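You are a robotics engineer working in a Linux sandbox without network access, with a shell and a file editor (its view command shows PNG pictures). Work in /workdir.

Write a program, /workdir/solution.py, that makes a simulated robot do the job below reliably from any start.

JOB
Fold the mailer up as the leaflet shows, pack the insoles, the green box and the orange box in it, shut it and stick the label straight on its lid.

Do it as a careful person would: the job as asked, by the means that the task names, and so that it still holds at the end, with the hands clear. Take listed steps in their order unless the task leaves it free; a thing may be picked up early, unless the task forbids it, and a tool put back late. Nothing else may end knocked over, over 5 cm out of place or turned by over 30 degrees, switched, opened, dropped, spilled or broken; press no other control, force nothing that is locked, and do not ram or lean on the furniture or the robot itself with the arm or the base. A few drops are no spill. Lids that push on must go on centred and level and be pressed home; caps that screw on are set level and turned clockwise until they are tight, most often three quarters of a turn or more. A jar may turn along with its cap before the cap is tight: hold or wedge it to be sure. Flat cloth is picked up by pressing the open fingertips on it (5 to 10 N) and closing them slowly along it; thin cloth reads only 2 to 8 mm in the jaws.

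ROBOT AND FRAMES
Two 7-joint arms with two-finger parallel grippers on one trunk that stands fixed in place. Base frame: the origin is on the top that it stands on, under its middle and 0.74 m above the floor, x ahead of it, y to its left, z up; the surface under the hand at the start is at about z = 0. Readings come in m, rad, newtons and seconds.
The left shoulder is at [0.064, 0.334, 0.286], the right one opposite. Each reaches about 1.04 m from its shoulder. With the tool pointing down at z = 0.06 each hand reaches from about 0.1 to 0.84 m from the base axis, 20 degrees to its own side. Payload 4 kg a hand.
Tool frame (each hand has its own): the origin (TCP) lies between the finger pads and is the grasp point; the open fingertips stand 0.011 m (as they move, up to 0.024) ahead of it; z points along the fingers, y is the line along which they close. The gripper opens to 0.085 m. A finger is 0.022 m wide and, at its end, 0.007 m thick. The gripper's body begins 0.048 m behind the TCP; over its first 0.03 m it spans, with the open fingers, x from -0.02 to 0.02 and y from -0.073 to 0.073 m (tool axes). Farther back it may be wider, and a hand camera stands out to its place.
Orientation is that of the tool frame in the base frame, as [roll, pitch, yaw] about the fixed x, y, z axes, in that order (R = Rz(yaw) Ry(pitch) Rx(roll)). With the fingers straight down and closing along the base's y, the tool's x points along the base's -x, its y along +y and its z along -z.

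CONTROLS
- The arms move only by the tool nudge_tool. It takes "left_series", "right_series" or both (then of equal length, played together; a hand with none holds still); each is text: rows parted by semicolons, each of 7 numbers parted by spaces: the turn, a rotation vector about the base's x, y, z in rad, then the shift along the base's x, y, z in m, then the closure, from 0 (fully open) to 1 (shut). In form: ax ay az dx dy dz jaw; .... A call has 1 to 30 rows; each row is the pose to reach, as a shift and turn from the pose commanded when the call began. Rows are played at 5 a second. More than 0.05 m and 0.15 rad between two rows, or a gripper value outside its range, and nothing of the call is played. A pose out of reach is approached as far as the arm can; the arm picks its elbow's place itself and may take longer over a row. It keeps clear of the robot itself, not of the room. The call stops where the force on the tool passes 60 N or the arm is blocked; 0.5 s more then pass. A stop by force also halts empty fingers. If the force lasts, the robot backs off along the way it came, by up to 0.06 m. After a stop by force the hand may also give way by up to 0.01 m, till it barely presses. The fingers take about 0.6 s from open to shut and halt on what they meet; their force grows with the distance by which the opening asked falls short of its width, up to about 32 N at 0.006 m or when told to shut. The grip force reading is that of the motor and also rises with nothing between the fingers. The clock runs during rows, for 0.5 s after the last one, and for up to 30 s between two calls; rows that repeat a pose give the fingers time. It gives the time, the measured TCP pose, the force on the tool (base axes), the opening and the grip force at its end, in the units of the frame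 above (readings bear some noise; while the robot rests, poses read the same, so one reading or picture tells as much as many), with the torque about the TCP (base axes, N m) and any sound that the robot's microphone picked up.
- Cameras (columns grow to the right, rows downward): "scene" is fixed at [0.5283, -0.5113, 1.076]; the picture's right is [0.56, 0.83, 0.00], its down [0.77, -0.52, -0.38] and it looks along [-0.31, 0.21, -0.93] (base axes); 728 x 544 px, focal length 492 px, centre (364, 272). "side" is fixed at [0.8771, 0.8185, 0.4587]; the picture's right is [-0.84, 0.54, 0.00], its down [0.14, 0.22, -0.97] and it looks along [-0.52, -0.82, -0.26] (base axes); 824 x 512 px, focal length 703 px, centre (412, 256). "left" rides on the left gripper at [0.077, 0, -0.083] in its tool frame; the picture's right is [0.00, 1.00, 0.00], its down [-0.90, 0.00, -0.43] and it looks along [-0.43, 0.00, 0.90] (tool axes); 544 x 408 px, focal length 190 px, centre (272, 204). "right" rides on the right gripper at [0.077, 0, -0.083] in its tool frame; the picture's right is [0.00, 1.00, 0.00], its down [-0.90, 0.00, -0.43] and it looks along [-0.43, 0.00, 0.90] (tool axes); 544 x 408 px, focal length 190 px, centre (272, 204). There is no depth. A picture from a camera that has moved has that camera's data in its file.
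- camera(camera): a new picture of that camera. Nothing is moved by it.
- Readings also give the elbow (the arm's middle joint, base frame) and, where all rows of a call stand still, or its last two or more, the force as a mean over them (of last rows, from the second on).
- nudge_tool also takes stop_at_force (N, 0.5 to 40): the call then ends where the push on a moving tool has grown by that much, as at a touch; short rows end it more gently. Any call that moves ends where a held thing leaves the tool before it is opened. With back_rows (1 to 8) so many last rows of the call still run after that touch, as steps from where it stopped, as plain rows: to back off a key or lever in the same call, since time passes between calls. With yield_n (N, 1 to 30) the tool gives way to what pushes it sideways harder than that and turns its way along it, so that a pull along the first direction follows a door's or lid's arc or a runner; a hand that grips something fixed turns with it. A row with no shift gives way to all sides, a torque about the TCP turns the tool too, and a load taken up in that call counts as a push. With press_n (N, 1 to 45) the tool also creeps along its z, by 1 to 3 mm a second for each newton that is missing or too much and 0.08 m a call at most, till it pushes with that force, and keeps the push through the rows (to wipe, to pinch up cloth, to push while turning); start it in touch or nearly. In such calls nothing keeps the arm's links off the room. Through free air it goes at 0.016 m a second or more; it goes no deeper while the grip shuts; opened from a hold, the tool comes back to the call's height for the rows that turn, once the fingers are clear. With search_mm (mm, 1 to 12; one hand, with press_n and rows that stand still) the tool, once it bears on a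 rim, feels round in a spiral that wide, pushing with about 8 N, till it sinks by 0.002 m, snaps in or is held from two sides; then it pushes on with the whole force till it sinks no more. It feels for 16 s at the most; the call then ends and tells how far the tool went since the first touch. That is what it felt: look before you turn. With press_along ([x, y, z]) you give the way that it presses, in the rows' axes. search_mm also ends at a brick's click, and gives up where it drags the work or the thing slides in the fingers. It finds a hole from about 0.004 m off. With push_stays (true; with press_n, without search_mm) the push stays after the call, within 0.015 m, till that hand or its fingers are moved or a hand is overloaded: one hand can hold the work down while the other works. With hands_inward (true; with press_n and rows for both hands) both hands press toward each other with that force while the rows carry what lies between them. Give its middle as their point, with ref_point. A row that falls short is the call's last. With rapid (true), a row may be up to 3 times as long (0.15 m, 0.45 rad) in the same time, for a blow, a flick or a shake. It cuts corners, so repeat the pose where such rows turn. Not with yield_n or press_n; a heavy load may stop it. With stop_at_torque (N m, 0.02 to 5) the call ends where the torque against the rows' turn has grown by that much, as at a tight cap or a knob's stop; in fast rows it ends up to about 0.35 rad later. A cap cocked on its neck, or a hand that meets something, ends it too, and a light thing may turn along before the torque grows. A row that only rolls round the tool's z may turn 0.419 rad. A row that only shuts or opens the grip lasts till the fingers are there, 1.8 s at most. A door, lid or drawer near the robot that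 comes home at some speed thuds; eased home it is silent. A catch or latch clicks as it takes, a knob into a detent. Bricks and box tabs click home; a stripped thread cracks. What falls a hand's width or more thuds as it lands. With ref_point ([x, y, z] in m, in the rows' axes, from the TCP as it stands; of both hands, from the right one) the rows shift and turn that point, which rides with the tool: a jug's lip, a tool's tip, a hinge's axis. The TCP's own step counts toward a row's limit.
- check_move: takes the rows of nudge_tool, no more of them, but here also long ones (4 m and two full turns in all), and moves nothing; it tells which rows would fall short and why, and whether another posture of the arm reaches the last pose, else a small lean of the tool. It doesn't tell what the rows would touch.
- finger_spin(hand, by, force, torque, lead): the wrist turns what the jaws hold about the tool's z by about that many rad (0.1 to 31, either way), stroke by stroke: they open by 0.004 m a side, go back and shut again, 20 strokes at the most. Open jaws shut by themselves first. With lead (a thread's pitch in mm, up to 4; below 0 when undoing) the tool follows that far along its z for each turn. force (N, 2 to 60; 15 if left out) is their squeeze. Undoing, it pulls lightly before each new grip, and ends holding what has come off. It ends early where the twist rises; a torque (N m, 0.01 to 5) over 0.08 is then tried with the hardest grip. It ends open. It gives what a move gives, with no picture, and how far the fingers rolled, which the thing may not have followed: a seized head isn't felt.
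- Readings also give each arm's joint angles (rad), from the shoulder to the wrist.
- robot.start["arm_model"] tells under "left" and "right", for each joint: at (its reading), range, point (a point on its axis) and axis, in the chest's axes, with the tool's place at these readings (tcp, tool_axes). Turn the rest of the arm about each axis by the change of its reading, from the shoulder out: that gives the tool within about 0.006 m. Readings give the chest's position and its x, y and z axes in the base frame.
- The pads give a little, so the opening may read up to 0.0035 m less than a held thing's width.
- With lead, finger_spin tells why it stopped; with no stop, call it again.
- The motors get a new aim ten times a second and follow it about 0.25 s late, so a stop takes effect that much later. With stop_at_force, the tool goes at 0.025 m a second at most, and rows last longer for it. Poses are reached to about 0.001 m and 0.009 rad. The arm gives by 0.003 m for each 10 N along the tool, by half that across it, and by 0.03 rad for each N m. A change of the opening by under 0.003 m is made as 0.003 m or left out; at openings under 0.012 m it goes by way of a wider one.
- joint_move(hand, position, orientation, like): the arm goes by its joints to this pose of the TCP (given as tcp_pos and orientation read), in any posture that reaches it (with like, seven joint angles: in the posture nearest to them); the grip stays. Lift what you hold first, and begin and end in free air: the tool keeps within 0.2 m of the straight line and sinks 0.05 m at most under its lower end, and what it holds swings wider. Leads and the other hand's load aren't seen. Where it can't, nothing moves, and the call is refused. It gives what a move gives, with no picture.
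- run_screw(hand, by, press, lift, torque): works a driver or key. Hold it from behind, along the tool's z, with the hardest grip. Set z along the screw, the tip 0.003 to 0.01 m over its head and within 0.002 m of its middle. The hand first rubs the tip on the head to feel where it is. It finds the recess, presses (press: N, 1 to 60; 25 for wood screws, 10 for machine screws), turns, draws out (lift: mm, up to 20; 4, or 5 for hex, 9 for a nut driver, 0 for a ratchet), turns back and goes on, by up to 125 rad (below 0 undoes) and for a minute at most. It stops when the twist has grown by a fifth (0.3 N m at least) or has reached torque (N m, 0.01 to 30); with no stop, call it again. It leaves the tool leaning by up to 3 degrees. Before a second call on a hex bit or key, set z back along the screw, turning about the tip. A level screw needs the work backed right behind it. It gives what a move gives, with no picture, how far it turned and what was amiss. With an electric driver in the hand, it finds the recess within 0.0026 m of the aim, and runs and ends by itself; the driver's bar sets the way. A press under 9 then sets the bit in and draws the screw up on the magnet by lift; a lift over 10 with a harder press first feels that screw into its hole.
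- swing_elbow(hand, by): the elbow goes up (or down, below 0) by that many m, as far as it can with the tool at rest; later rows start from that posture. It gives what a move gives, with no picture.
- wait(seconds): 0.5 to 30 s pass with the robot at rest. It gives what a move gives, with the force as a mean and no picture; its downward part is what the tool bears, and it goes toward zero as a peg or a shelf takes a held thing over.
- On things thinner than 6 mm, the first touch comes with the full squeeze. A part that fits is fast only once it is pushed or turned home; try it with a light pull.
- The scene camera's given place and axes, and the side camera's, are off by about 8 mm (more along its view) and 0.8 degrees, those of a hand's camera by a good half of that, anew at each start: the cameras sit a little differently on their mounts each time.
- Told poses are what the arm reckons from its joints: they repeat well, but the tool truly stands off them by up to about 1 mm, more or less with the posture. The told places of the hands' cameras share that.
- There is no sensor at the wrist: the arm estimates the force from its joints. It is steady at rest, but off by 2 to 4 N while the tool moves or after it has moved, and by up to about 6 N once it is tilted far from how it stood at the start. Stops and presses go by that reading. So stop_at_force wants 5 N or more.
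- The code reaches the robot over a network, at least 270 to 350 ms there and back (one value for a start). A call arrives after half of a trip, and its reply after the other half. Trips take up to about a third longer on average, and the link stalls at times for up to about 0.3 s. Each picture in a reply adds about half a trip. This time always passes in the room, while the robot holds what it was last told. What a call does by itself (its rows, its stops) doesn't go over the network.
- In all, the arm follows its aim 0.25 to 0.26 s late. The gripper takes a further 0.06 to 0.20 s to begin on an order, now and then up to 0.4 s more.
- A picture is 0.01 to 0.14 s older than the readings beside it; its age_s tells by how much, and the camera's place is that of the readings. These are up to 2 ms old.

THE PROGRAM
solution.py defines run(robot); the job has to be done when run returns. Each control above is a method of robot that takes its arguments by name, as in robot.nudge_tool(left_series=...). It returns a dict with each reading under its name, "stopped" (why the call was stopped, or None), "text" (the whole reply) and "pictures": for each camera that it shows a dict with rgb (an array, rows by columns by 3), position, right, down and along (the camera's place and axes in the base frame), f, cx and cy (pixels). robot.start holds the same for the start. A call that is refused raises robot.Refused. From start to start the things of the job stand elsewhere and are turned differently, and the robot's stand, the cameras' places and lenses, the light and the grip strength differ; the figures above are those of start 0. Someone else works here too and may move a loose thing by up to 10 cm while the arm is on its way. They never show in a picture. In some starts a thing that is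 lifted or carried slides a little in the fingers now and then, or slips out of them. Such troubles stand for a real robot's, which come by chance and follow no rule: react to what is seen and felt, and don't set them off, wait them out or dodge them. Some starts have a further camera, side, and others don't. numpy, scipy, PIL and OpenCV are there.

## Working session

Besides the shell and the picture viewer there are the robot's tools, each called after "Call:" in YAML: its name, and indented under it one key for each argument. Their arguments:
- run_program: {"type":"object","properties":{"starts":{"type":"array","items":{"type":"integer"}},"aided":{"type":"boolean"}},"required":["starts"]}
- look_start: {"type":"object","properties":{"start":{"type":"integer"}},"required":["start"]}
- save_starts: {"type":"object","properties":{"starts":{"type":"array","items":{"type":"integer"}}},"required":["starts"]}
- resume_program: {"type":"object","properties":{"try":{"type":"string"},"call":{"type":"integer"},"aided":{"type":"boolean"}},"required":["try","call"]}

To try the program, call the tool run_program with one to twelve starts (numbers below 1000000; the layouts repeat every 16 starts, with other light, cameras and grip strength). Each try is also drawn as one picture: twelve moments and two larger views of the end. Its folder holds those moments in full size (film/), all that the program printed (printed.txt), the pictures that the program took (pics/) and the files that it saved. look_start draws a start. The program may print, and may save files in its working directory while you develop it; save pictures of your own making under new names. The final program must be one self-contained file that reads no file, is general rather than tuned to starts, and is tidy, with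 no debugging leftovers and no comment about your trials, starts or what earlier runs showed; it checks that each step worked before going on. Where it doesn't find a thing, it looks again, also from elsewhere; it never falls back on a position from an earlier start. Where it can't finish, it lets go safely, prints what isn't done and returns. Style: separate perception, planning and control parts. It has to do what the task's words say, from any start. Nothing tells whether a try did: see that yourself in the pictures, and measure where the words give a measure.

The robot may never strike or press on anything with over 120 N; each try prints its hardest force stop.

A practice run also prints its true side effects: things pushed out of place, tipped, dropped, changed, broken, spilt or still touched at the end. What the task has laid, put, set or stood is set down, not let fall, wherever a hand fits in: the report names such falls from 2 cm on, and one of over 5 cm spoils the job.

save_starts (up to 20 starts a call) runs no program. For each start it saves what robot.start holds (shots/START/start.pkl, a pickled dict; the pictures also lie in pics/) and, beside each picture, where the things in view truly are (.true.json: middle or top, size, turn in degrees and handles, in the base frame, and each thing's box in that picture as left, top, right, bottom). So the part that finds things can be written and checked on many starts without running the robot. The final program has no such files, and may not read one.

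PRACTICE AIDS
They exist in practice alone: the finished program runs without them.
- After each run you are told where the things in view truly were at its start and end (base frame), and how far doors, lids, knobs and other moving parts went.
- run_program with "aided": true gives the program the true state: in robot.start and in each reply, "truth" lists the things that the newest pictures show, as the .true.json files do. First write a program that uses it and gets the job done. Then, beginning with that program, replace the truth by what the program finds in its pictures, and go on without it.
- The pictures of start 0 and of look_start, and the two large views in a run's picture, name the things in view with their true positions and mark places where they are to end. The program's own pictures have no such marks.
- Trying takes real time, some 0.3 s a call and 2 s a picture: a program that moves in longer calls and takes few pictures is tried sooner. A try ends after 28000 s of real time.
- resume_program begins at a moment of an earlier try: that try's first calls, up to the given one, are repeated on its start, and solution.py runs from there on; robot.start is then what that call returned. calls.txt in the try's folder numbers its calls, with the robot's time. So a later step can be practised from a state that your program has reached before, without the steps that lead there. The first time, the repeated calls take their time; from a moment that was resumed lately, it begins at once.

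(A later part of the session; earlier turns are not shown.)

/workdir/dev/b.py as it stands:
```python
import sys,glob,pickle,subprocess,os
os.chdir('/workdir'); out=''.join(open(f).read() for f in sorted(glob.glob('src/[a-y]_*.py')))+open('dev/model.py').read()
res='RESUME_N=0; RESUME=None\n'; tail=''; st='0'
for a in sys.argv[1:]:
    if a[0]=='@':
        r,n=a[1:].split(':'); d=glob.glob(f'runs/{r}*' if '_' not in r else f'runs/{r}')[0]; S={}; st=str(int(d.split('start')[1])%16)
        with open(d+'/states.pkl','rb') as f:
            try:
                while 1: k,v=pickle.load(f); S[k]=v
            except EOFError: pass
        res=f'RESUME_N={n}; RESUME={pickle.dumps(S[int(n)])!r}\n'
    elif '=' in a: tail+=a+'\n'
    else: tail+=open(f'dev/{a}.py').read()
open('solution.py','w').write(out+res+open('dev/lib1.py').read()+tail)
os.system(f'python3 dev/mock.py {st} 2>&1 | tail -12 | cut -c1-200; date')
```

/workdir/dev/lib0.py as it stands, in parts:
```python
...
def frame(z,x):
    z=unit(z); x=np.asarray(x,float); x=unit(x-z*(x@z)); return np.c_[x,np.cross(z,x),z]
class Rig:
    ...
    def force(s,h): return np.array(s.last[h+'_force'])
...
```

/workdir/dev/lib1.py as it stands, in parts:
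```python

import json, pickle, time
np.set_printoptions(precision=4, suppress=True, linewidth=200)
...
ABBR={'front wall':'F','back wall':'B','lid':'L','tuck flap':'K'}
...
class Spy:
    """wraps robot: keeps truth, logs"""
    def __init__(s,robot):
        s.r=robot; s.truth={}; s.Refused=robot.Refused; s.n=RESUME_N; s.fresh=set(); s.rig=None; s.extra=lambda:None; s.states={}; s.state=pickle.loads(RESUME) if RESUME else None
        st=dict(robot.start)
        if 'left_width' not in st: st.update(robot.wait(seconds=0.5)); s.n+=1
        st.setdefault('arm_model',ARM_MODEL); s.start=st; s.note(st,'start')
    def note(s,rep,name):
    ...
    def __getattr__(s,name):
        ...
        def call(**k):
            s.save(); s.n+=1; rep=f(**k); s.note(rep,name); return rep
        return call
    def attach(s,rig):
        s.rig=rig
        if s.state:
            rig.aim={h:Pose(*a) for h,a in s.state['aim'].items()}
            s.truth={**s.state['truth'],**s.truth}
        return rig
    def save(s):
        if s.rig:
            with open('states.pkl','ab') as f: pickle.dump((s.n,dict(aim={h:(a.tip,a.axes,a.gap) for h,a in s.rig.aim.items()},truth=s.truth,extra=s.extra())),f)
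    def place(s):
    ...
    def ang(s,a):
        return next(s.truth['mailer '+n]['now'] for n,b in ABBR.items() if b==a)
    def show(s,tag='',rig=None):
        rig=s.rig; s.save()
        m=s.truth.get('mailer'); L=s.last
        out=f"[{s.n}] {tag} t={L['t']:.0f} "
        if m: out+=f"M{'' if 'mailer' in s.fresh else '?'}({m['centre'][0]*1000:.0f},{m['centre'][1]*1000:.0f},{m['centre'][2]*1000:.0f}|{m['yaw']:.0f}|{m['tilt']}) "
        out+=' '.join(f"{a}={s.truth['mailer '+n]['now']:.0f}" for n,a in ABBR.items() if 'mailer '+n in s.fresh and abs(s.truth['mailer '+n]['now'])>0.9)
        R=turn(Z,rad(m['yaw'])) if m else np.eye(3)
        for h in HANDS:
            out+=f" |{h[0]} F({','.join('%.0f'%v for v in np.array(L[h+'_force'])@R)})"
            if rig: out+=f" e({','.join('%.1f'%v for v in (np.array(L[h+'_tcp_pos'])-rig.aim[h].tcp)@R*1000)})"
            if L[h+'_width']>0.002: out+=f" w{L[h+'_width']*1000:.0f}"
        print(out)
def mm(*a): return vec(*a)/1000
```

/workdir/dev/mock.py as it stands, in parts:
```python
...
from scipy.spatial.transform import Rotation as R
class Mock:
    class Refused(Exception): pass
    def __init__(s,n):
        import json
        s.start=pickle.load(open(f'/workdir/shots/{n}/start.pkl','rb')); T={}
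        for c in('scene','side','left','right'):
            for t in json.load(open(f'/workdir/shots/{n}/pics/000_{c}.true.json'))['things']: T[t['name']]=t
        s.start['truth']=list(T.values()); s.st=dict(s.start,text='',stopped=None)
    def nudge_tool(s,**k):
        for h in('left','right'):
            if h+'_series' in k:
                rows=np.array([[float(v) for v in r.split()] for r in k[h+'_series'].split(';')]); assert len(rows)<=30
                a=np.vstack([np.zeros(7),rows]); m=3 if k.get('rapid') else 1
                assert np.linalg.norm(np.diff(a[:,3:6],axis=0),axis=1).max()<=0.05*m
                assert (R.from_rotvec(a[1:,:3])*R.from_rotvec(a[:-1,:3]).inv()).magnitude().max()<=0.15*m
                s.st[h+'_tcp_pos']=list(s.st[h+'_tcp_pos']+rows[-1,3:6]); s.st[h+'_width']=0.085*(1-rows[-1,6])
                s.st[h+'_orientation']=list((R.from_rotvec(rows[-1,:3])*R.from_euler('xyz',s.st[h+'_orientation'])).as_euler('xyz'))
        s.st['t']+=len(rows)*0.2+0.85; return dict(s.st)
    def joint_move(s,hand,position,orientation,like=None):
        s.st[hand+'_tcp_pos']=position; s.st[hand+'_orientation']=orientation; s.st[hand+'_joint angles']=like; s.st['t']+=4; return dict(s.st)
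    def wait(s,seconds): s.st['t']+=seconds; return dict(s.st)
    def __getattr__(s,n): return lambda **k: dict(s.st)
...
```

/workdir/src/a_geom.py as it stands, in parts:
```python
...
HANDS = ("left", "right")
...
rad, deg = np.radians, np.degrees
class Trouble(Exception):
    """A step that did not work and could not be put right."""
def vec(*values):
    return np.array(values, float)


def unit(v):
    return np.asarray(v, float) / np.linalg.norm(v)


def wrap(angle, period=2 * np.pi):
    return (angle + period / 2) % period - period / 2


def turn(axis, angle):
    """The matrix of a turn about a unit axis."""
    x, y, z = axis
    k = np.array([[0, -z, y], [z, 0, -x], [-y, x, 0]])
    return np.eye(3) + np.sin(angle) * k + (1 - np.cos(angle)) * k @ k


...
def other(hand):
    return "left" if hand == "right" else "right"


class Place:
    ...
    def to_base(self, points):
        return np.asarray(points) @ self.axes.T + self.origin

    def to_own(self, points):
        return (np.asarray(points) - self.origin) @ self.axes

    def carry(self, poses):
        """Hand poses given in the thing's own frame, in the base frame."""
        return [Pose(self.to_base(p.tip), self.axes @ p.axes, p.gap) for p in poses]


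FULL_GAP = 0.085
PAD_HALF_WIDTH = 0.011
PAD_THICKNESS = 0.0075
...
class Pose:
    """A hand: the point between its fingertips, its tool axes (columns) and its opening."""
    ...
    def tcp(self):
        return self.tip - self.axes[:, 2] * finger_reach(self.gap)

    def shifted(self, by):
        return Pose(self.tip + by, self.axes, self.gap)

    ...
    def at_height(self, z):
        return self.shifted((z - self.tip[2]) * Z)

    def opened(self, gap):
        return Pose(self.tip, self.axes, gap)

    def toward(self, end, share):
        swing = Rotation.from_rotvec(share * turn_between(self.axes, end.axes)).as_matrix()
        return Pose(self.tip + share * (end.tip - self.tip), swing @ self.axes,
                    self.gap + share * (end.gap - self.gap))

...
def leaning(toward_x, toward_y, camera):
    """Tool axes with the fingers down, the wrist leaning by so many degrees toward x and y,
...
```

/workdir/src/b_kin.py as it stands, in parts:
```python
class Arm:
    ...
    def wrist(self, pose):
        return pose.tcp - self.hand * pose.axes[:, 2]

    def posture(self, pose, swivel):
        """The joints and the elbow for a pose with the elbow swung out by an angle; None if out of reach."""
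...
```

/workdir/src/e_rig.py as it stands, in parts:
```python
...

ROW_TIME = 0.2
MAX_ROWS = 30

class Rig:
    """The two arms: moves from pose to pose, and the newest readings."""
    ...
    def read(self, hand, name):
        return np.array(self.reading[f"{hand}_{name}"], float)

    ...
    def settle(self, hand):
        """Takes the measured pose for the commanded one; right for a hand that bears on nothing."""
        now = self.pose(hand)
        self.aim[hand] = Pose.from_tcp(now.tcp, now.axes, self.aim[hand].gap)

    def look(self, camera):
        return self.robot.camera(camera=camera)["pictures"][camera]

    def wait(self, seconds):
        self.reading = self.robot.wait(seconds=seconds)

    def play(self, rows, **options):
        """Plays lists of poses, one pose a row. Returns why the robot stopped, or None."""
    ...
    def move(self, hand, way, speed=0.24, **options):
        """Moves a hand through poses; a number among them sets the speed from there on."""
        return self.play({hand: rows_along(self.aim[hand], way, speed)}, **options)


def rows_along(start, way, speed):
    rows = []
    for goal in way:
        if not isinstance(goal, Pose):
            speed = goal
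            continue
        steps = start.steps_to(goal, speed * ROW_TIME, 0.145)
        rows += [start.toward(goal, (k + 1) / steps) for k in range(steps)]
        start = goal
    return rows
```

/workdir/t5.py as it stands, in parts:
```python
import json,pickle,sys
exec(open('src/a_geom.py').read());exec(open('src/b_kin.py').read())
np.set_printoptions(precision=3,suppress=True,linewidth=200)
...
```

```bash
cd /workdir
python3 - <<'EOF'
s=open('dev/lib1.py').read()
s=s.replace("s.save(); s.n+=1; rep=f(**k); s.note(rep,name); return rep","""s.flush(); s.save(); s.n+=1; rep=f(**k); s.note(rep,name)
            if name!='camera':
                fr=sys._getframe(1); N=[]
                while fr:
                    if fr.f_code.co_name=='run': break
                    if fr.f_code.co_name not in('play','move','wait','stroke'): N.append(fr.f_code.co_name)
                    fr=fr.f_back
                s.pending=N[0] if N else name
            return rep""")
s=s.replace("import json, pickle, time","import json, pickle, time, sys")
s=s.replace("s.rig=None;","s.rig=None; s.pending=None; s.shown={};")
s=s.replace("    def save(s):","""    def flush(s):
        if s.pending: s.show(s.pending,auto=True)
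    def save(s):""")
i=s.index("    def show(s"); j=s.index("def mm(")
s=s[:i]+'''    def show(s,tag='',auto=False):
        rig=s.rig; s.save(); s.pending=None
        m=s.truth.get('mailer'); L=s.last; out=''
        if m:
            v=vec(*np.array(m['centre'])*1000,m['yaw'],m['tilt'])
            if not auto or np.abs(v-s.shown.get('M',0)).max()>1.1: out+="M(%.0f,%.0f,%.0f|%.0f|%.0f) "%tuple(v); s.shown['M']=v
        for n,a in ABBR.items():
            if 'mailer '+n in s.fresh:
                v=s.truth['mailer '+n]['now']
                if abs(v-(s.shown.get(a,0) if auto else 0))>1.5: out+=f"{a}={v:.0f} "; s.shown[a]=v
        R=turn(Z,rad(m['yaw'])) if m else np.eye(3)
        for h in HANDS:
            F=np.array(L[h+'_force'])@R
            if not auto or np.abs(F-s.shown.get(h,0)).max()>3.5:
                s.shown[h]=F
                if np.abs(F).max()>3.5: out+=f"|{h[0]} F({','.join('%.0f'%v for v in F)}) e({','.join('%.0f'%v for v in (np.array(L[h+'_tcp_pos'])-rig.aim[h].tcp)@R*1000)}) "
            w=L[h+'_width']-rig.aim[h].gap
            if abs(w-s.shown.get(h+'w',0))>0.001: out+=f"|{h[0]} w{L[h+'_width']*1000:.1f} "; s.shown[h+'w']=w
        if out or not auto: print(f"[{s.n}] {tag} t{L['t']:.0f} "+out)
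'''
open('dev/lib1.py','w').write(s)
s=open('src/a_geom.py').read()
s=s.replace("def unit(v):","def mm(*values):\n    return vec(*values) / 1000\n\n\ndef unit(v):")
s=s.replace('''    def carry(self, poses):
        """Hand poses given in the thing's own frame, in the base frame."""
        return [Pose(self.to_base(p.tip), self.axes @ p.axes, p.gap) for p in poses]''','''    def carry(self, way):
        """A hand's way, given in the thing's own frame, in the base frame."""
        return [Pose(self.to_base(p.tip), self.axes @ p.axes, p.gap) if isinstance(p, Pose) else p for p in way]''')
open('src/a_geom.py','w').write(s)
EOF
cat >> src/b_kin.py <<'EOF'

    def roll(self, pose):
        """How far the camera is turned from facing away from the shoulder; the wrist cannot pass half a turn."""
        outward = self.wrist(pose) - self.shoulder
        upright = Rotation.align_vectors([-Z], [pose.axes[:, 2]])[0].apply(pose.axes[:, 0])
        return wrap(np.arctan2(upright[1], upright[0]) - np.arctan2(outward[1], outward[0]))

    def slack(self, pose):
        """By how much the wrist is farther from the shoulder than the folded elbow demands."""
        return np.linalg.norm(self.wrist(pose) - self.shoulder) - NEAREST_WRIST

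    def free_way(self, start, end, speed):
        """Rows through free air that roll the wrist the possible way round and keep it off the shoulder."""
        middle = start.toward(end, 0.5)
        if abs(wrap(self.roll(middle) - (self.roll(start) + self.roll(end)) / 2)) > np.pi / 2:
            middle = Pose(middle.tip, middle.axes @ turn(Z, np.pi), middle.gap)
        rows = rows_along(start, [middle, end], 0.85 * speed)
        for k, pose in enumerate(rows[:-1]):
            outward = self.wrist(pose) - self.shoulder
            needed = np.sqrt(max((NEAREST_WRIST + 0.01) ** 2 - outward[2] ** 2, 0.18 ** 2))
            outward[2] = 0
            rows[k] = pose.shifted(unit(outward) * max(0, needed - np.linalg.norm(outward)))
        return rows_along(start, rows, speed)
EOF
sed -i '1,2d' src/b_kin.py && sed -i '1i \\n\nNEAREST_WRIST = 0.25\n\n' src/b_kin.py && head -8 src/b_kin.py
python3 - <<'EOF'
s=open('/workdir/src/e_rig.py').read()
i=s.index("\n\ndef rows_along")
open('/workdir/src/a_geom.py','a').write(s[i:].replace('speed):\n    rows = []','speed):\n    """One pose a row along a way: a list of poses, in which a number sets the speed from there on."""\n    rows = []'))
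s=s[:i].replace("ROW_TIME = 0.2\n","")+'''
    def travel(self, **ways):
        """Moves one hand or both through free air."""
        rows = {}
        for hand, way in ways.items():
            stops = [self.aim[hand], *way]
            rows[hand] = [row for start, end in zip(stops, way) for row in self.arms[hand].free_way(start, end, 0.245)]
        stopped = self.play(rows)
        for hand in ways:
            self.settle(hand)
        if stopped:
            raise Trouble(f"a move through free air was stopped: {stopped}")

    def repose(self, hand, pose, swivel):
        """Goes to a pose by the joints, with the elbow swung forward by an angle."""
        postures = [self.arms[hand].posture(pose, sign * swivel) for sign in (1, -1)]
        joints = max(postures, key=lambda posture: posture[1][0])[0]
        self.reading = self.robot.joint_move(
            hand=hand, position=pose.tcp.tolist(), like=joints.tolist(),
            orientation=Rotation.from_matrix(pose.axes).as_euler("xyz").tolist())
        self.settle(hand)
'''
open('/workdir/src/e_rig.py','w').write(s)
s=open('/workdir/src/a_geom.py').read().replace("FULL_GAP = 0.085","ROW_TIME = 0.2\nFULL_GAP = 0.085"); open('/workdir/src/a_geom.py','w').write(s)
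EOF
cat > dev/x2.py <<'EOF'

CARD=0.003
def at(x,y,z,axes,gap=0): return Pose(mm(x,y,z),axes,gap/1000)
def corner_offset(axes,direction):
    """From the middle of the shut fingertips to their edge that leads in a direction."""
    pull=direction@axes[:,:2]
    return axes[:,:2]@(np.where(abs(pull)>0.02,np.sign(pull),0)*[PAD_HALF_WIDTH,PAD_THICKNESS])
def edge_lift(hinge,out,length,axes,push,upto):
    half=-corner_offset(axes,-out)@out
    low=-corner_offset(axes,-Z)[2]
    foot=hinge+out*half+Z*(low-0.001)
    way=[Pose(foot+out*(length+0.008)+0.03*Z,axes),0.1,Pose(foot+out*(length+0.006)+0.008*Z,axes),0.03,Pose(foot+out*(length+0.004),axes)]
    way+=[Pose(foot+out*(length-push),axes)]*2
    for a in rad(np.arange(5,upto+1,5)):
        way+=[length*0.45,Pose(foot+(length-push)*(out*np.cos(a)+Z*np.sin(a)),axes)]
    way+=[0.12,way[-1].shifted(0.03*(out*np.cos(a)+Z*np.sin(a)))]
    return way
def against(hinge,out,up,radius,angle,axes):
    """shut fingertips behind a panel"""
    a=rad(angle); ahead=up*np.cos(a)-out*np.sin(a)
    point=hinge+radius*(out*np.cos(a)+up*np.sin(a))-ahead*CARD/2
    offset=corner_offset(axes,ahead); side=np.cross(out,up)
    return Pose(point-offset+side*(side@offset),axes)
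class Job:
    def __init__(self,robot):
        self.s=Spy(robot); self.rig=self.s.attach(Rig(self.s)); self.locate()
    def locate(self,cam=None):
        if cam: self.rig.look(cam)
        self.M=self.s.place()
    def travel(self,**ways): self.rig.travel(**{h:self.M.carry(w) for h,w in ways.items()})
    def stroke(self,hand,way,speed=0.1):
        stopped=self.rig.move(hand,self.M.carry(way),speed)
        if stopped: raise Trouble(stopped)
    def own(self,hand):
        a=self.rig.aim[hand]; return Pose(self.M.to_own(a.tip),self.M.axes.T@a.axes,a.gap)
    def hold(self,hand,pose,force):
        low=abs(pose.axes[2,0])*PAD_HALF_WIDTH+0.001
        touch=pose.shifted(low*Z); sink=force/1900
        self.stroke(hand,[0.2,touch.shifted(0.012*Z),0.04,touch,touch.shifted(-sink*Z-0.5*sink*pose.axes[:,2]*[1,1,0])])
    def up(self,hand,z): return self.own(hand).at_height(z)
    def front(self):
        H=at(20,28,3,leaning(35,0,-Y)); hinge=mm(22,-49,0)
        lift=edge_lift(hinge,-Y,0.06,leaning(0,0,-Y),0.008,60)
        self.travel(left=[H.at_height(0.15),H.at_height(0.03)],right=[lift[0].at_height(0.12).shifted(mm(-100,-30,0)),lift[0]])
        self.locate('side'); self.hold('left',H,26)
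        self.stroke('right',lift)
        W=leaning(-5,-35,-Y); W1=leaning(0,-20,-Y); hinge=mm(-25,-49,1.5)
        self.stroke('right',[0.2,at(-25,-135,45,W1),at(-25,-130,8,W1),0.08,at(-25,-110,10,W1),at(-25,-95,22,W1)]+[against(hinge,-Y,Z,r,a,W) for a,r in((60,.045),(90,.045),(115,.047),(130,.052),(143,.05))])
        self.rig.wait(4)
        self.stroke('right',[against(hinge,-Y,Z,.05,a,W) for a in(120,90,70)]+[0.2,at(-60,-130,100,W)])
    def shift(self,goal):
        G=at(40,-55,38,leaning(0,-7,-X),40)
        self.travel(left=[self.up('left',0.1),G.at_height(0.1)],right=[at(-220,-130,120,leaning(-10,-20,-Y))])
        self.locate()
        self.stroke('left',[0.15,G,G.opened(0.02),G.opened(0),G.opened(0)])
        self.M=goal
        self.stroke('left',[G.opened(0)]); self.stroke('left',[G,G,0.2,G.at_height(0.1)])
        self.locate('side')
    def back(self):
        H=at(-10,10,3,leaning(-15,-22,-Y))
        W=leaning(0,0,-X)
        lift=edge_lift(mm(0,49,0),Y,0.21,W,0.004,50)
        self.rig.repose('left',self.M.carry([at(30,120,120,W)])[0],0.8)
        self.travel(left=[lift[0].at_height(0.08),lift[0]],right=[H.at_height(0.1),H.at_height(0.03)])
        self.hold('right',H,24); self.locate('scene')
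        self.stroke('left',lift[:9]); self.stroke('left',lift[9:15]);self.stroke('left',lift[15:-2]); self.stroke('left',lift[-2:])
def run(robot):
    j=Job(robot)
    try: exec(DO)
    except Trouble as e: print('TROUBLE',e)
    j.s.show('end')
EOF
python3 dev/b.py x2 'DO="j.front(); j.shift(Place(0.28,-0.16,rad(90))); j.s.show(); j.back()"'
```

```text
NEAREST_WRIST = 0.25



    def __init__(self, model, chest):
        self.limits = np.array(model["range"])
Traceback (most recent call last):
  File "/workdir/dev/mock.py", line 27, in <module>
    with contextlib.redirect_stdout(io.StringIO()): runpy.run_path('/workdir/solution.py')['run'](m)
                                                    ~~~~~~~~~~~~~~^^^^^^^^^^^^^^^^^^^^^^^^
  File "/workdir/solution.py", line 149
    def __init__(self, model, chest):
IndentationError: unexpected indent
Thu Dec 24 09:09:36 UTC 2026
```

Call:
run_program:
  starts: [0]
  aided: true

```text
start 0: the program crashed; ended at 0 s after 0 calls; force stops 0; side effects: none; picture: runs/016_start0/film.png
truly, at the start (base frame, m): mailer middle [0.221, -0.22, 0.002], turned 96.0 degrees; insoles middle [0.16, -0.588, 0.017], turned -103.0 degrees; mailer inside top [0.217, -0.221, 0.003], turned 96.0 degrees; green box middle [0.081, -0.571, 0.017], turned -103.0 degrees; orange box middle [-0.002, -0.552, 0.017], turned -103.0 degrees; label middle [0.225, 0.164, 0.075], turned 73.0 degrees; work t-shirt middle [-0.052, -0.832, 0.048], its own corners (two of the hem, then the upper outer ends) [[-0.061, -0.738, 0.008], [-0.033, -0.842, 0.006], [-0.181, -0.751, 0.016], [0.007, -0.763, 0.005]], the middle of its top edge [-0.085, -0.942, 0.008], 12% lying open; mailer right front ear middle [0.288, -0.102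, 0.002], turned to -0.0 degrees (shut 90.0, open 0.0); laundry tub middle [-0.075, -0.84, 0.043], turned -180.0 degrees; mailer right inner wall middle [0.202, -0.03, 0.002], turned to -0.0 degrees (shut 90.0, open 0.0); mailer right wall top middle [0.206, -0.063, 0.002], turned to -0.0 degrees (shut 90.0, open 0.0); mailer right outer wall middle [0.209, -0.097, 0.002], turned to -0.0 degrees (shut 90.0, open 0.0); mailer front wall middle [0.3, -0.212, 0.002], turned to 0.0 degrees (shut 90.0, open 0.0); label feeder middle [0.178, 0.179, 0.038], turned 73.0 degrees; goods board middle [0.086, -0.572, 0.005], turned -103.0 degrees; mailer right back ear middle [0.133, -0.117, 0.002], turned to 0.0 degrees (shut 90.0, open 0.0)
truly, at the end (base frame, m): mailer middle [0.221, -0.22, 0.002], turned 96.0 degrees; insoles middle [0.16, -0.588, 0.017], turned -103.0 degrees; mailer inside top [0.217, -0.221, 0.003], turned 96.0 degrees; green box middle [0.081, -0.571, 0.017], turned -103.0 degrees; orange box middle [-0.002, -0.552, 0.017], turned -103.0 degrees; label middle [0.225, 0.164, 0.075], turned 73.0 degrees; work t-shirt middle [-0.052, -0.832, 0.048], its own corners (two of the hem, then the upper outer ends) [[-0.061, -0.738, 0.008], [-0.033, -0.842, 0.006], [-0.181, -0.751, 0.016], [0.007, -0.763, 0.005]], the middle of its top edge [-0.085, -0.942, 0.008], 12% lying open; mailer right front ear middle [0.288, -0.102, 0.002], turned to -0.0 degrees (shut 90.0, open 0.0); laundry tub middle [-0.075, -0.84, 0.043], turned -180.0 degrees; mailer right inner wall middle [0.202, -0.03, 0.002], turned to -0.0 degrees (shut 90.0, open 0.0); mailer right wall top middle [0.206, -0.063, 0.002], turned to -0.0 degrees (shut 90.0, open 0.0); mailer right outer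 wall middle [0.209, -0.097, 0.002], turned to -0.0 degrees (shut 90.0, open 0.0); mailer front wall middle [0.3, -0.212, 0.002], turned to 0.0 degrees (shut 90.0, open 0.0); label feeder middle [0.178, 0.179, 0.038], turned 73.0 degrees; goods board middle [0.086, -0.572, 0.005], turned -103.0 degrees; mailer right back ear middle [0.133, -0.117, 0.002], turned to 0.0 degrees (shut 90.0, open 0.0)
truly, parts that move: mailer right front ear turns from 90 (shut) to 0 (open) degrees: -0 at the start, -0 to -0 on the way, -0 at the end; mailer right inner wall turns from 90 (shut) to 0 (open) degrees: -0 at the start, -0 to -0 on the way, -0 at the end; mailer right wall top turns from 90 (shut) to 0 (open) degrees: -0 at the start, -0 to -0 on the way, -0 at the end; mailer right outer wall turns from 90 (shut) to 0 (open) degrees: -0 at the start, -0 to -0 on the way, -0 at the end; mailer front wall turns from 90 (shut) to 0 (open) degrees: 0 at the start, 0 to 0 on the way, 0 at the end; mailer right back ear turns from 90 (shut) to 0 (open) degrees: 0 at the start, 0 to 0 on the way, 0 at the end
Traceback (most recent call last):
  File "solution.py", line 149
    def __init__(self, model, chest):
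IndentationError: unexpected indent
```

```bash
cd /workdir && python3 - <<'EOF'
s=open('src/b_kin.py').read()
s=s.replace("NEAREST_WRIST = 0.25\n\n\n",'NEAREST_WRIST = 0.25\n\n\nclass Arm:\n    """The kinematics of one arm, from the model that the robot gives."""\n',1)
open('src/b_kin.py','w').write(s)
s=open('dev/mock.py').read()
s=s.replace("                s.st[h+'_tcp_pos']=list(","""                P=s.st[h+'_tcp_pos']+rows[:,3:6]; Q=R.from_rotvec(rows[:,:3])*R.from_euler('xyz',s.st[h+'_orientation'])
                d=np.linalg.norm(P-0.3095*Q.apply([0,0,1])-[0.06,0.33 if h=='left' else -0.33,0.286],axis=1)
                if d.min()<0.243 or d.max()>0.72: print('REACH',h,s.who(),d.min().round(3),d.max().round(3),file=sys.stderr)
                C[h]=[cloud(p,q,j) for p,q,j in zip(P,Q,rows[:,6])]
                s.st[h+'_tcp_pos']=list(""")
s=s.replace("    def nudge_tool(s,**k):\n","""    def who(s):
        f=sys._getframe(3); N=[]
        while f and f.f_code.co_name!='run':
            if f.f_code.co_name not in('play','move','stroke','travel','<module>'): N.append(f'{f.f_code.co_name}:{f.f_lineno}')
            f=f.f_back
        return N[:2]
    def nudge_tool(s,**k):
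        C={h:[cloud(s.st[h+'_tcp_pos'],R.from_euler('xyz',s.st[h+'_orientation']),1-s.st[h+'_width']/.085)]*30 for h in('left','right')}
""")
s=s.replace("        s.st['t']+=len(rows)","""        d=min(cdist(a,b).min() for a,b in zip(*C.values())); z=min(a[:,2].min() for c in C.values() for a in [x[NT:] for x in c])
        if d<0.012 or z<-0.002: print('CLOSE',s.who(),d.round(3),z.round(3),file=sys.stderr)
        s.st['t']+=len(rows)""")
s=s.replace("class Mock:","""from scipy.spatial.distance import cdist
NT=27
def cloud(p,q,j):
    h=(1-j)*.0425; tip=np.sqrt(.0575**2-(h-.0057)**2)-.0332; P=[]
    for d,x,y in((0,.011,h+.008),(.007,.011,h+.0127),(.02,.011,h+.018),(.038,.0195,h+.026),(.05,.0195,h+.0315),(.07,.0195,max(.048,h+.03)),(.088,.0195,.062+h*.2)):
        P+=[(a*x,b*y,tip-d) for a in(-1,0,1) for b in(-1,0,1)]
    for z in np.arange(-.05,-.33,-.02): P+=[((.0375 if z>-.12 else .044)*np.cos(a),(.0375 if z>-.12 else .044)*np.sin(a),z) for a in np.arange(12)*np.pi/6]
    P+=[(x,y,z) for x in(-.054,.06,.08,.10) for y in(-.02,0,.02) for z in(-.085,-.105,-.125)]+[(x,y,z) for x in(.06,.09) for y in(-.045,-.02,0,.02,.045) for z in(-.15,-.17)]
    return q.apply(P)+p
class Mock:""")
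open('dev/mock.py','w').write(s)
EOF
python3 dev/b.py x2 'DO="j.front(); j.shift(Place(0.28,-0.16,rad(90))); j.s.show(); j.back()"'
```

```text
CLOSE ['front:440'] 0.01 0.007
mock ok, t 50
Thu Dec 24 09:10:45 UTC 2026
```

Call:
run_program:
  starts: [0]
  aided: true

```text
start 0: the program ran to its end; ended at 54 s after 20 calls; force stops 0; side effects: order box is still touched; picture: runs/017_start0/film.png
truly, at the start (base frame, m): mailer middle [0.221, -0.22, 0.002], turned 96.0 degrees; insoles middle [0.16, -0.588, 0.017], turned -103.0 degrees; mailer inside top [0.217, -0.221, 0.003], turned 96.0 degrees; green box middle [0.081, -0.571, 0.017], turned -103.0 degrees; orange box middle [-0.002, -0.552, 0.017], turned -103.0 degrees; label middle [0.225, 0.164, 0.075], turned 73.0 degrees; work t-shirt middle [-0.052, -0.832, 0.048], its own corners (two of the hem, then the upper outer ends) [[-0.061, -0.738, 0.008], [-0.033, -0.842, 0.006], [-0.181, -0.751, 0.016], [0.007, -0.763, 0.005]], the middle of its top edge [-0.085, -0.942, 0.008], 12% lying open; mailer right front ear middle [0.288, -0.102, 0.002], turned to -0.0 degrees (shut 90.0, open 0.0); laundry tub middle [-0.075, -0.84, 0.043], turned -180.0 degrees; mailer right inner wall middle [0.202, -0.03, 0.002], turned to -0.0 degrees (shut 90.0, open 0.0); mailer right wall top middle [0.206, -0.063, 0.002], turned to -0.0 degrees (shut 90.0, open 0.0); mailer right outer wall middle [0.209, -0.097, 0.002], turned to -0.0 degrees (shut 90.0, open 0.0); mailer front wall middle [0.3, -0.212, 0.002], turned to 0.0 degrees (shut 90.0, open 0.0); label feeder middle [0.178, 0.179, 0.038], turned 73.0 degrees; goods board middle [0.086, -0.572, 0.005], turned -103.0 degrees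; mailer right back ear middle [0.133, -0.117, 0.002], turned to 0.0 degrees (shut 90.0, open 0.0)
truly, at the end (base frame, m): mailer middle [0.282, -0.161, 0.002], turned 90.0 degrees; insoles middle [0.16, -0.588, 0.017], turned -103.0 degrees; mailer inside top [0.278, -0.161, 0.003], turned 90.0 degrees; green box middle [0.081, -0.571, 0.017], turned -103.0 degrees; orange box middle [-0.002, -0.552, 0.017], turned -103.0 degrees; label middle [0.225, 0.164, 0.075], turned 73.0 degrees; mailer front wall middle [0.336, -0.161, 0.031], turned to 79.2 degrees (shut 90.0, open 0.0); mailer back wall middle [0.202, -0.161, 0.002], turned to 0.8 degrees (shut 90.0, open 0.0); mailer left front ear middle [0.337, -0.272, 0.03], turned to -0.8 degrees (shut 90.0, open 0.0); mailer left outer wall middle [0.283, -0.285, 0.002], turned to 0.1 degrees (shut 90.0, open 0.0); mailer left back ear middle [0.204, -0.273, 0.002], turned to 0.2 degrees (shut 90.0, open 0.0); mailer right front ear middle [0.336, -0.049, 0.03], turned to -0.8 degrees (shut 90.0, open 0.0); mailer right outer wall middle [0.281, -0.037, 0.002], turned to 0.1 degrees (shut 90.0, open 0.0); mailer left wall top middle [0.283, -0.319, 0.002], turned to 0.0 degrees (shut 90.0, open 0.0); mailer right back ear middle [0.203, -0.05, 0.002], turned to 0.1 degrees (shut 90.0, open 0.0); mailer lid middle [0.124, -0.162, 0.002], turned to -1.3 degrees (shut 90.0, open 0.0)
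truly, parts that move: mailer right front ear turns from 90 (shut) to 0 (open) degrees: -0 at the start, -5.5 to -0 on the way, -0.8 at the end; mailer right inner wall turns from 90 (shut) to 0 (open) degrees: -0 at the start, -0 to -0 on the way, 0 at the end; mailer right wall top turns from 90 (shut) to 0 (open) degrees: -0 at the start, -0 to -0 on the way, 0 at the end; mailer right outer wall turns from 90 (shut) to 0 (open) degrees: -0 at the start, -0 to 0.1 on the way, 0.1 at the end; mailer front wall turns from 90 (shut) to 0 (open) degrees: 0 at the start, 0 to 137.5 on the way, 79.2 at the end; mailer right back ear turns from 90 (shut) to 0 (open) degrees: 0 at the start, 0 to 0.1 on the way, 0.1 at the end; mailer back wall turns from 90 (shut) to 0 (open) degrees: -0 at the start, -0 to 10.5 on the way, 0.8 at the end; mailer lid turns from 90 (shut) to 0 (open) degrees: -0 at the start, -1.3 to 10.6 on the way, -1.3 at the end
[1] travel t6 M(221,-220,2|96|0) 
[3] hold t9 |l F(3,0,25) e(-4,-0,13) 
[4] front t14 M(219,-221,2|96|0) F=22 
[5] front t18 F=137 Ef+=-3 Ef-=-3 |r F(-1,-6,7) e(0,-2,2) 
[6] front t23 Ef+=-6 Ef-=-6 
[7] front t25 F=79 Ef+=-1 Ef-=-1 
[8] travel t30 M(219,-219,2|96|0) 
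[9] shift t32 F=82 |l w2.9 
[10] shift t34 M(281,-161,2|90|0) 
[11] shift t35 F=79 |l w40.0 
[12]  t35 M(281,-161,2|90|0) F=79 
[15] hold t46 |r F(0,6,37) e(0,2,11) 
[17] back t49 B=2 L=3 |l F(0,5,1) e(0,2,-1) 
[18] back t50 B=10 L=11 K=4 
[19] back t52 B=1 L=-1 
[20] end t54 M(282,-161,2|90|0) F=79 |r F(0,5,38) e(0,2,11)
```

```bash
cd /workdir && python3 - <<'EOF'
s=open('dev/x2.py').read()
i=s.index("    def hold("); j=s.index("    def up(")
s=s[:i]+'''    def hold(self,hand,pose,force):
        touch=pose.shifted((abs(pose.axes[2,0])*PAD_HALF_WIDTH+0.001)*Z); sink=force/3300
        press=-Z-0.5*pose.axes[:,2]*[1,1,0]
        self.stroke(hand,[0.2,touch.shifted(0.012*Z),0.04,touch,touch.shifted(sink*press)])
        felt=self.rig.read(hand,'force')[2]
        if felt<force-4: self.stroke(hand,[touch.shifted(min(sink*force/max(felt,1),force/1600)*press)],0.04)
'''+s[j:]
i=s.index("    def back("); j=s.index("def run(")
s=s[:i]+'''    def back(self):
        H=at(-10,10,3,leaning(-15,-22,-Y))
        W=leaning(0,0,-Y)
        lift=edge_lift(mm(0,205,0),Y,0.054,W,0.008,60)
        self.rig.repose('left',self.M.carry([at(30,120,120,W)])[0],0.8)
        self.travel(left=[lift[0].at_height(0.08),lift[0]],right=[H.at_height(0.1),H.at_height(0.03)])
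        self.hold('right',H,27); self.locate('side')
        self.stroke('left',lift[:-2]); self.stroke('left',lift[-2:])
    def back2(self):
        W=leaning(0,0,-Y)
        def chain(a,r): return at(0,49+11+r*np.cos(rad(a)),r*np.sin(rad(a))-16,W)
        self.stroke('left',[at(0,272,45,W),at(0,272,6,W),0.05,chain(6,203),chain(10,201),0.1,chain(20,199)])
        self.stroke('left',[chain(30,199),chain(45,199)])
        self.stroke('left',[chain(60,197),chain(70,192)])
        self.stroke('left',[0.2,chain(50,197),chain(30,205),chain(35,240)])
    def back3(self):
        W=leaning(0,0,-Y); H=at(-182,-10,3,leaning(-22,-15,-Y)); hinge=mm(-40,49,1.5)
        self.travel(right=[self.up('right',0.03),H.at_height(0.04)]); self.hold('right',H,27)
        def chain(a,r): return at(-20,49+11+r*np.cos(rad(a)),r*np.sin(rad(a))-16,W)
        self.stroke('left',[0.15,chain(30,215),chain(35,199),chain(50,197),chain(70,190),chain(90,180)])
        self.stroke('left',[against(hinge,Y,Z,r,a,W) for a,r in((105,.15),(120,.13),(128,.11),(137,.09))])
        self.rig.wait(4); self.rig.look('side')
        self.stroke('left',[against(hinge,Y,Z,r,a,W) for a,r in((125,.12),(110,.16),(90,.18),(70,.19))]+[at(0,125,240,W)],0.2)
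'''+s[j:]
open('dev/x2.py','w').write(s)
EOF
python3 dev/b.py x2 @017:12 'DO="j.back(); j.back2(); j.back3()"'
```

```text
REACH right ['hold:433', 'back:461'] 0.17 0.357
mock ok, t 47
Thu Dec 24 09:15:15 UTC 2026
```

Call:
resume_program:
  try: "017_start0"
  call: 12
  aided: true

```text
start 0: the program ran to its end; ended at 84 s after 17 calls; force stops 0; side effects: order box left inner is still touched; picture: runs/018_start0/film.png
truly, at the start (base frame, m): mailer middle [0.221, -0.22, 0.002], turned 96.0 degrees; insoles middle [0.16, -0.588, 0.017], turned -103.0 degrees; mailer inside top [0.217, -0.221, 0.003], turned 96.0 degrees; green box middle [0.081, -0.571, 0.017], turned -103.0 degrees; orange box middle [-0.002, -0.552, 0.017], turned -103.0 degrees; label middle [0.225, 0.164, 0.075], turned 73.0 degrees; work t-shirt middle [-0.052, -0.832, 0.048], its own corners (two of the hem, then the upper outer ends) [[-0.061, -0.738, 0.008], [-0.033, -0.842, 0.006], [-0.181, -0.751, 0.016], [0.007, -0.763, 0.005]], the middle of its top edge [-0.085, -0.942, 0.008], 12% lying open; mailer right front ear middle [0.288, -0.102, 0.002], turned to -0.0 degrees (shut 90.0, open 0.0); laundry tub middle [-0.075, -0.84, 0.043], turned -180.0 degrees; mailer right inner wall middle [0.202, -0.03, 0.002], turned to -0.0 degrees (shut 90.0, open 0.0); mailer right wall top middle [0.206, -0.063, 0.002], turned to -0.0 degrees (shut 90.0, open 0.0); mailer right outer wall middle [0.209, -0.097, 0.002], turned to -0.0 degrees (shut 90.0, open 0.0); mailer front wall middle [0.3, -0.212, 0.002], turned to 0.0 degrees (shut 90.0, open 0.0); label feeder middle [0.178, 0.179, 0.038], turned 73.0 degrees; goods board middle [0.086, -0.572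, 0.005], turned -103.0 degrees; mailer right back ear middle [0.133, -0.117, 0.002], turned to 0.0 degrees (shut 90.0, open 0.0)
truly, at the end (base frame, m): mailer middle [0.296, -0.161, 0.002], turned 90.0 degrees; insoles middle [0.16, -0.588, 0.017], turned -103.0 degrees; mailer inside top [0.292, -0.161, 0.003], turned 90.0 degrees; green box middle [0.081, -0.571, 0.017], turned -103.0 degrees; orange box middle [-0.002, -0.552, 0.017], turned -103.0 degrees; label middle [0.225, 0.164, 0.075], turned 73.0 degrees; mailer left inner wall middle [0.297, -0.352, 0.001], turned to 0.5 degrees (shut 90.0, open 0.0); mailer left wall top middle [0.297, -0.319, 0.001], turned to -0.4 degrees (shut 90.0, open 0.0); mailer left outer wall middle [0.297, -0.285, 0.002], turned to -0.1 degrees (shut 90.0, open 0.0); mailer left front ear middle [0.352, -0.272, 0.03], turned to -0.8 degrees (shut 90.0, open 0.0); mailer left back ear middle [0.219, -0.272, 0.002], turned to 0.3 degrees (shut 90.0, open 0.0); mailer left lid wing middle [0.14, -0.266, 0.002], turned to 0.1 degrees (shut 90.0, open 0.0); mailer front wall middle [0.352, -0.16, 0.031], turned to 78.5 degrees (shut 90.0, open 0.0); mailer back wall middle [0.217, -0.161, 0.002], turned to -0.0 degrees (shut 90.0, open 0.0); clamp nut middle [0.206, -0.39, -0.184], turned 0.0 degrees; mailer lid middle [0.139, -0.161, 0.002], turned to 0.2 degrees (shut 90.0, open 0.0)
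truly, parts that move: mailer right front ear turns from 90 (shut) to 0 (open) degrees: -0 at the start, -5.5 to -0 on the way, -0.8 at the end; mailer right inner wall turns from 90 (shut) to 0 (open) degrees: -0 at the start, -0 to -0 on the way, 0 at the end; mailer right wall top turns from 90 (shut) to 0 (open) degrees: -0 at the start, -0 to -0 on the way, 0 at the end; mailer right outer wall turns from 90 (shut) to 0 (open) degrees: -0 at the start, -0 to 0.7 on the way, 0.7 at the end; mailer front wall turns from 90 (shut) to 0 (open) degrees: 0 at the start, 0 to 137.5 on the way, 78.5 at the end; mailer right back ear turns from 90 (shut) to 0 (open) degrees: 0 at the start, 0 to 0.3 on the way, 0.3 at the end; mailer back wall turns from 90 (shut) to 0 (open) degrees: -0 at the start, -0 to 2.3 on the way, -0 at the end; mailer lid turns from 90 (shut) to 0 (open) degrees: -0 at the start, -0 to 9.7 on the way, 0.2 at the end
[13] repose t46 M(281,-161,2|90|0) 
[14] travel t49 F=79 
[15] hold t50 |r F(-0,2,25) e(0,1,7) 
[17] back t56 M(299,-161,2|90|0) B=2 L=10 K=7 |l F(2,12,2) e(0,9,1) |r F(-3,-6,22) e(-0,-7,6) 
[18] back t57 B=0 L=0 K=1 
[23] travel t68 M(296,-161,2|90|0) 
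[24] hold t70 |r F(1,4,25) e(2,1,7) 
[29] end t84 M(296,-161,2|90|0) F=78 |r F(0,4,25) e(1,1,7)
```

```bash
cd /workdir && python3 - <<'EOF'
s=open('dev/lib1.py').read()
s=s.replace("            s.truth={**s.state","""            if type(s.r).__name__=='Mock':
                for h,a in rig.aim.items(): s.r.st.update({h+'_tcp_pos':list(a.tcp),h+'_orientation':list(Rotation.from_matrix(a.axes).as_euler('xyz')),h+'_width':a.gap})
                s.r.st['truth']=list(s.state['truth'].values()); s.truth={}; s.fresh=set()
            s.truth={**s.state""")
open('dev/lib1.py','w').write(s)
EOF
```

```text
(no output)
```

```bash
cd /workdir && python3 - <<'EOF'
s=open('dev/x2.py').read()
i=s.index("    def back("); j=s.index("def run(")
s=s[:i]+'''    def back0(self):
        self.rig.repose('left',self.M.carry([at(30,120,120,leaning(0,0,-Y))])[0],0.8)
    def back(self):
        H=at(0,140,3,leaning(0,-35,-Y))
        W=leaning(0,0,-Y)
        lift=edge_lift(mm(0,205,0),Y,0.054,W,0.007,60)
        self.travel(left=[lift[0]],right=[H.at_height(0.03)])
        self.hold('right',H,32); self.locate()
        self.stroke('left',lift[:-2]); self.stroke('left',lift[-2:])
    def back2(self):
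        W=leaning(0,0,-Y); H=at(-182,-10,3,leaning(-22,-15,-Y)); hinge=mm(-40,49,1.5)
        self.travel(right=[at(-60,0,40,leaning(-10,-20,-Y)),H.at_height(0.03)]); self.hold('right',H,34); self.locate()
        def chain(a,r): return at(-30,49+11+r*np.cos(rad(a)),r*np.sin(rad(a))-16,W)
        self.stroke('left',[at(-30,272,45,W),at(-30,272,6,W),0.05,chain(6,203),chain(10,201),0.1,chain(20,199)])
        self.stroke('left',[chain(30,199),chain(45,199)])
        self.stroke('left',[chain(60,197),chain(70,190),chain(90,180)])
        if self.s.ang('B')<50: return
        self.stroke('left',[against(hinge,Y,Z,r,a,W) for a,r in((105,.15),(120,.13),(128,.11),(137,.09))])
        self.rig.wait(4); self.rig.look('side')
        self.stroke('left',[against(hinge,Y,Z,r,a,W) for a,r in((125,.12),(110,.16),(90,.18),(70,.19))]+[at(0,125,240,W)],0.2)
'''+s[j:]
open('dev/x2.py','w').write(s)
EOF
python3 dev/b.py x2 @018:14 'DO="j.back(); j.back2()"'
```

```text
mock ok, t 24
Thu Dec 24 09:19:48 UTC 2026
```

Call:
resume_program:
  try: "018_start0"
  call: 14
  aided: true

```text
start 0: the program ran to its end; ended at 71 s after 10 calls; force stops 0; side effects: order box flap is still touched; order box left inner is still touched; picture: runs/019_start0/film.png
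truly, at the start (base frame, m): mailer middle [0.221, -0.22, 0.002], turned 96.0 degrees; insoles middle [0.16, -0.588, 0.017], turned -103.0 degrees; mailer inside top [0.217, -0.221, 0.003], turned 96.0 degrees; green box middle [0.081, -0.571, 0.017], turned -103.0 degrees; orange box middle [-0.002, -0.552, 0.017], turned -103.0 degrees; label middle [0.225, 0.164, 0.075], turned 73.0 degrees; work t-shirt middle [-0.052, -0.832, 0.048], its own corners (two of the hem, then the upper outer ends) [[-0.061, -0.738, 0.008], [-0.033, -0.842, 0.006], [-0.181, -0.751, 0.016], [0.007, -0.763, 0.005]], the middle of its top edge [-0.085, -0.942, 0.008], 12% lying open; mailer right front ear middle [0.288, -0.102, 0.002], turned to -0.0 degrees (shut 90.0, open 0.0); laundry tub middle [-0.075, -0.84, 0.043], turned -180.0 degrees; mailer right inner wall middle [0.202, -0.03, 0.002], turned to -0.0 degrees (shut 90.0, open 0.0); mailer right wall top middle [0.206, -0.063, 0.002], turned to -0.0 degrees (shut 90.0, open 0.0); mailer right outer wall middle [0.209, -0.097, 0.002], turned to -0.0 degrees (shut 90.0, open 0.0); mailer front wall middle [0.3, -0.212, 0.002], turned to 0.0 degrees (shut 90.0, open 0.0); label feeder middle [0.178, 0.179, 0.038], turned 73.0 degrees; goods board middle [0.086, -0.572, 0.005], turned -103.0 degrees; mailer right back ear middle [0.133, -0.117, 0.002], turned to 0.0 degrees (shut 90.0, open 0.0)
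truly, at the end (base frame, m): mailer middle [0.294, -0.166, 0.002], turned 90.0 degrees; insoles middle [0.16, -0.588, 0.017], turned -103.0 degrees; mailer inside top [0.29, -0.166, 0.003], turned 90.0 degrees; green box middle [0.081, -0.571, 0.017], turned -103.0 degrees; orange box middle [-0.002, -0.552, 0.017], turned -103.0 degrees; label middle [0.225, 0.164, 0.075], turned 73.0 degrees; mailer left inner wall middle [0.293, -0.357, 0.001], turned to 1.2 degrees (shut 90.0, open 0.0); mailer left wall top middle [0.294, -0.324, 0.001], turned to -1.1 degrees (shut 90.0, open 0.0); mailer tuck flap middle [0.235, -0.166, 0.153], turned to 34.1 degrees (shut 90.0, open 0.0); mailer left outer wall middle [0.294, -0.29, 0.002], turned to -0.0 degrees (shut 90.0, open 0.0); mailer left front ear middle [0.349, -0.278, 0.03], turned to -0.8 degrees (shut 90.0, open 0.0); mailer left back ear middle [0.223, -0.277, 0.02], turned to 0.3 degrees (shut 90.0, open 0.0); mailer lid middle [0.207, -0.166, 0.088], turned to 60.2 degrees (shut 90.0, open 0.0); mailer left lid wing middle [0.207, -0.27, 0.087], turned to 0.4 degrees (shut 90.0, open 0.0); mailer right lid wing middle [0.208, -0.062, 0.087], turned to 0.8 degrees (shut 90.0, open 0.0); mailer back wall middle [0.222, -0.166, 0.021], turned to 40.3 degrees (shut 90.0, open 0.0)
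truly, parts that move: mailer right front ear turns from 90 (shut) to 0 (open) degrees: -0 at the start, -0.8 to -0 on the way, -0.8 at the end; mailer right inner wall turns from 90 (shut) to 0 (open) degrees: -0 at the start, -0 to -0 on the way, 0 at the end; mailer right wall top turns from 90 (shut) to 0 (open) degrees: -0 at the start, -0 to -0 on the way, 0 at the end; mailer right outer wall turns from 90 (shut) to 0 (open) degrees: -0 at the start, -0 to 0.1 on the way, 0.1 at the end; mailer front wall turns from 90 (shut) to 0 (open) degrees: 0 at the start, 0 to 79.3 on the way, 79.2 at the end; mailer right back ear turns from 90 (shut) to 0 (open) degrees: 0 at the start, 0 to 0.2 on the way, 0.2 at the end; mailer left front ear turns from 90 (shut) to 0 (open) degrees: -0.8 at the start, -0.8 to -0.8 on the way, -0.8 at the end; mailer back wall turns from 90 (shut) to 0 (open) degrees: 0.1 at the start, 0 to 40.3 on the way, 40.3 at the end
[15] travel t50 M(281,-161,2|90|0) F=79 
[16] hold t52 |r F(1,3,27) e(0,2,8) 
[17] hold t53 |r F(2,3,31) e(0,2,10) 
[18] back t58 M(283,-161,2|90|0) K=52 |l F(3,12,9) e(1,9,4) 
[19] back t59 K=22 
[20] travel t62 M(292,-166,2|90|0) 
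[21] hold t64 |r F(0,4,31) e(2,1,9) 
[22] back2 t67 M(294,-166,2|90|0) B=5 L=7 K=36 
[23] back2 t68 B=24 L=14 K=39 
[24] end t71 M(294,-166,2|90|0) B=40 L=60 K=34 |r F(0,3,31) e(2,0,9)
```

```bash
cd /workdir && python3 - <<'EOF'
s=open('dev/x2.py').read()
i=s.index("    def back2("); j=s.index("def run(")
s=s[:i]+'''    def unhold(self,hand):
        self.stroke(hand,[0.06,self.own(hand).shifted(0.022*Z+0.011*self.own(hand).axes[:,2]*[1,1,0])]); self.rig.settle(hand)
    def back2(self):
        W=leaning(0,0,-Y); H=at(-182,-10,3,leaning(-22,-15,-Y))
        self.unhold('right')
        self.travel(right=[at(-60,0,40,leaning(-10,-20,-Y)),H.at_height(0.03)]); self.hold('right',H,34); self.locate()
        def chain(a): r=np.interp(a,[1.5,5.5,16,30,45,60,140],[204,202.5,200,197.5,195,194,197]); return at(-30,49+11+r*np.cos(rad(a)),r*np.sin(rad(a)),W)
        self.stroke('left',[at(-30,272,45,W),at(-30,272,6,W),0.05,chain(1.5),chain(5.5),0.1,chain(16)])
        self.stroke('left',[chain(30),chain(45)])
        self.stroke('left',[chain(60),chain(75),chain(90)])
        if self.s.ang('B')<50: return
        self.stroke('left',[chain(105),chain(120),chain(132),chain(143)])
        self.rig.wait(4); self.rig.look('side')
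        self.stroke('left',[chain(a) for a in(125,110,95,80)]+[at(0,115,240,W)],0.2)
    def lift_side(self,s):
        worker='left' if s>0 else 'right'; holder=other(worker)
        H=at(s*118,-5,3,leaning(-s*35,-12,-Y)); W=leaning(0,-10 if s<0 else 0,-Y)
        lift=edge_lift(mm(s*161,0,0),s*X,0.061,W,0.007,60)
        self.travel(**{worker:[lift[0].at_height(0.12),lift[0]],holder:[H.at_height(0.09).shifted(mm(-s*100,-30,0)),H.at_height(0.03)]})
        self.hold(holder,H,32); self.locate('side')
        self.stroke(worker,lift[:-2]); self.stroke(worker,lift[-2:]); self.unhold(holder)
    def clear(self):
        self.unhold('right'); W=leaning(0,0,-Y)
        self.travel(left=[at(100,-100,250,W),at(220,-100,150,W)],right=[self.up('right',0.09)])
'''+s[j:]
open('dev/x2.py','w').write(s)
EOF
python3 dev/b.py x2 @019:19 'DO="j.back2(); j.clear(); j.lift_side(1)"'
```

```text
mock ok, t 32
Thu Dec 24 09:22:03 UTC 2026
```

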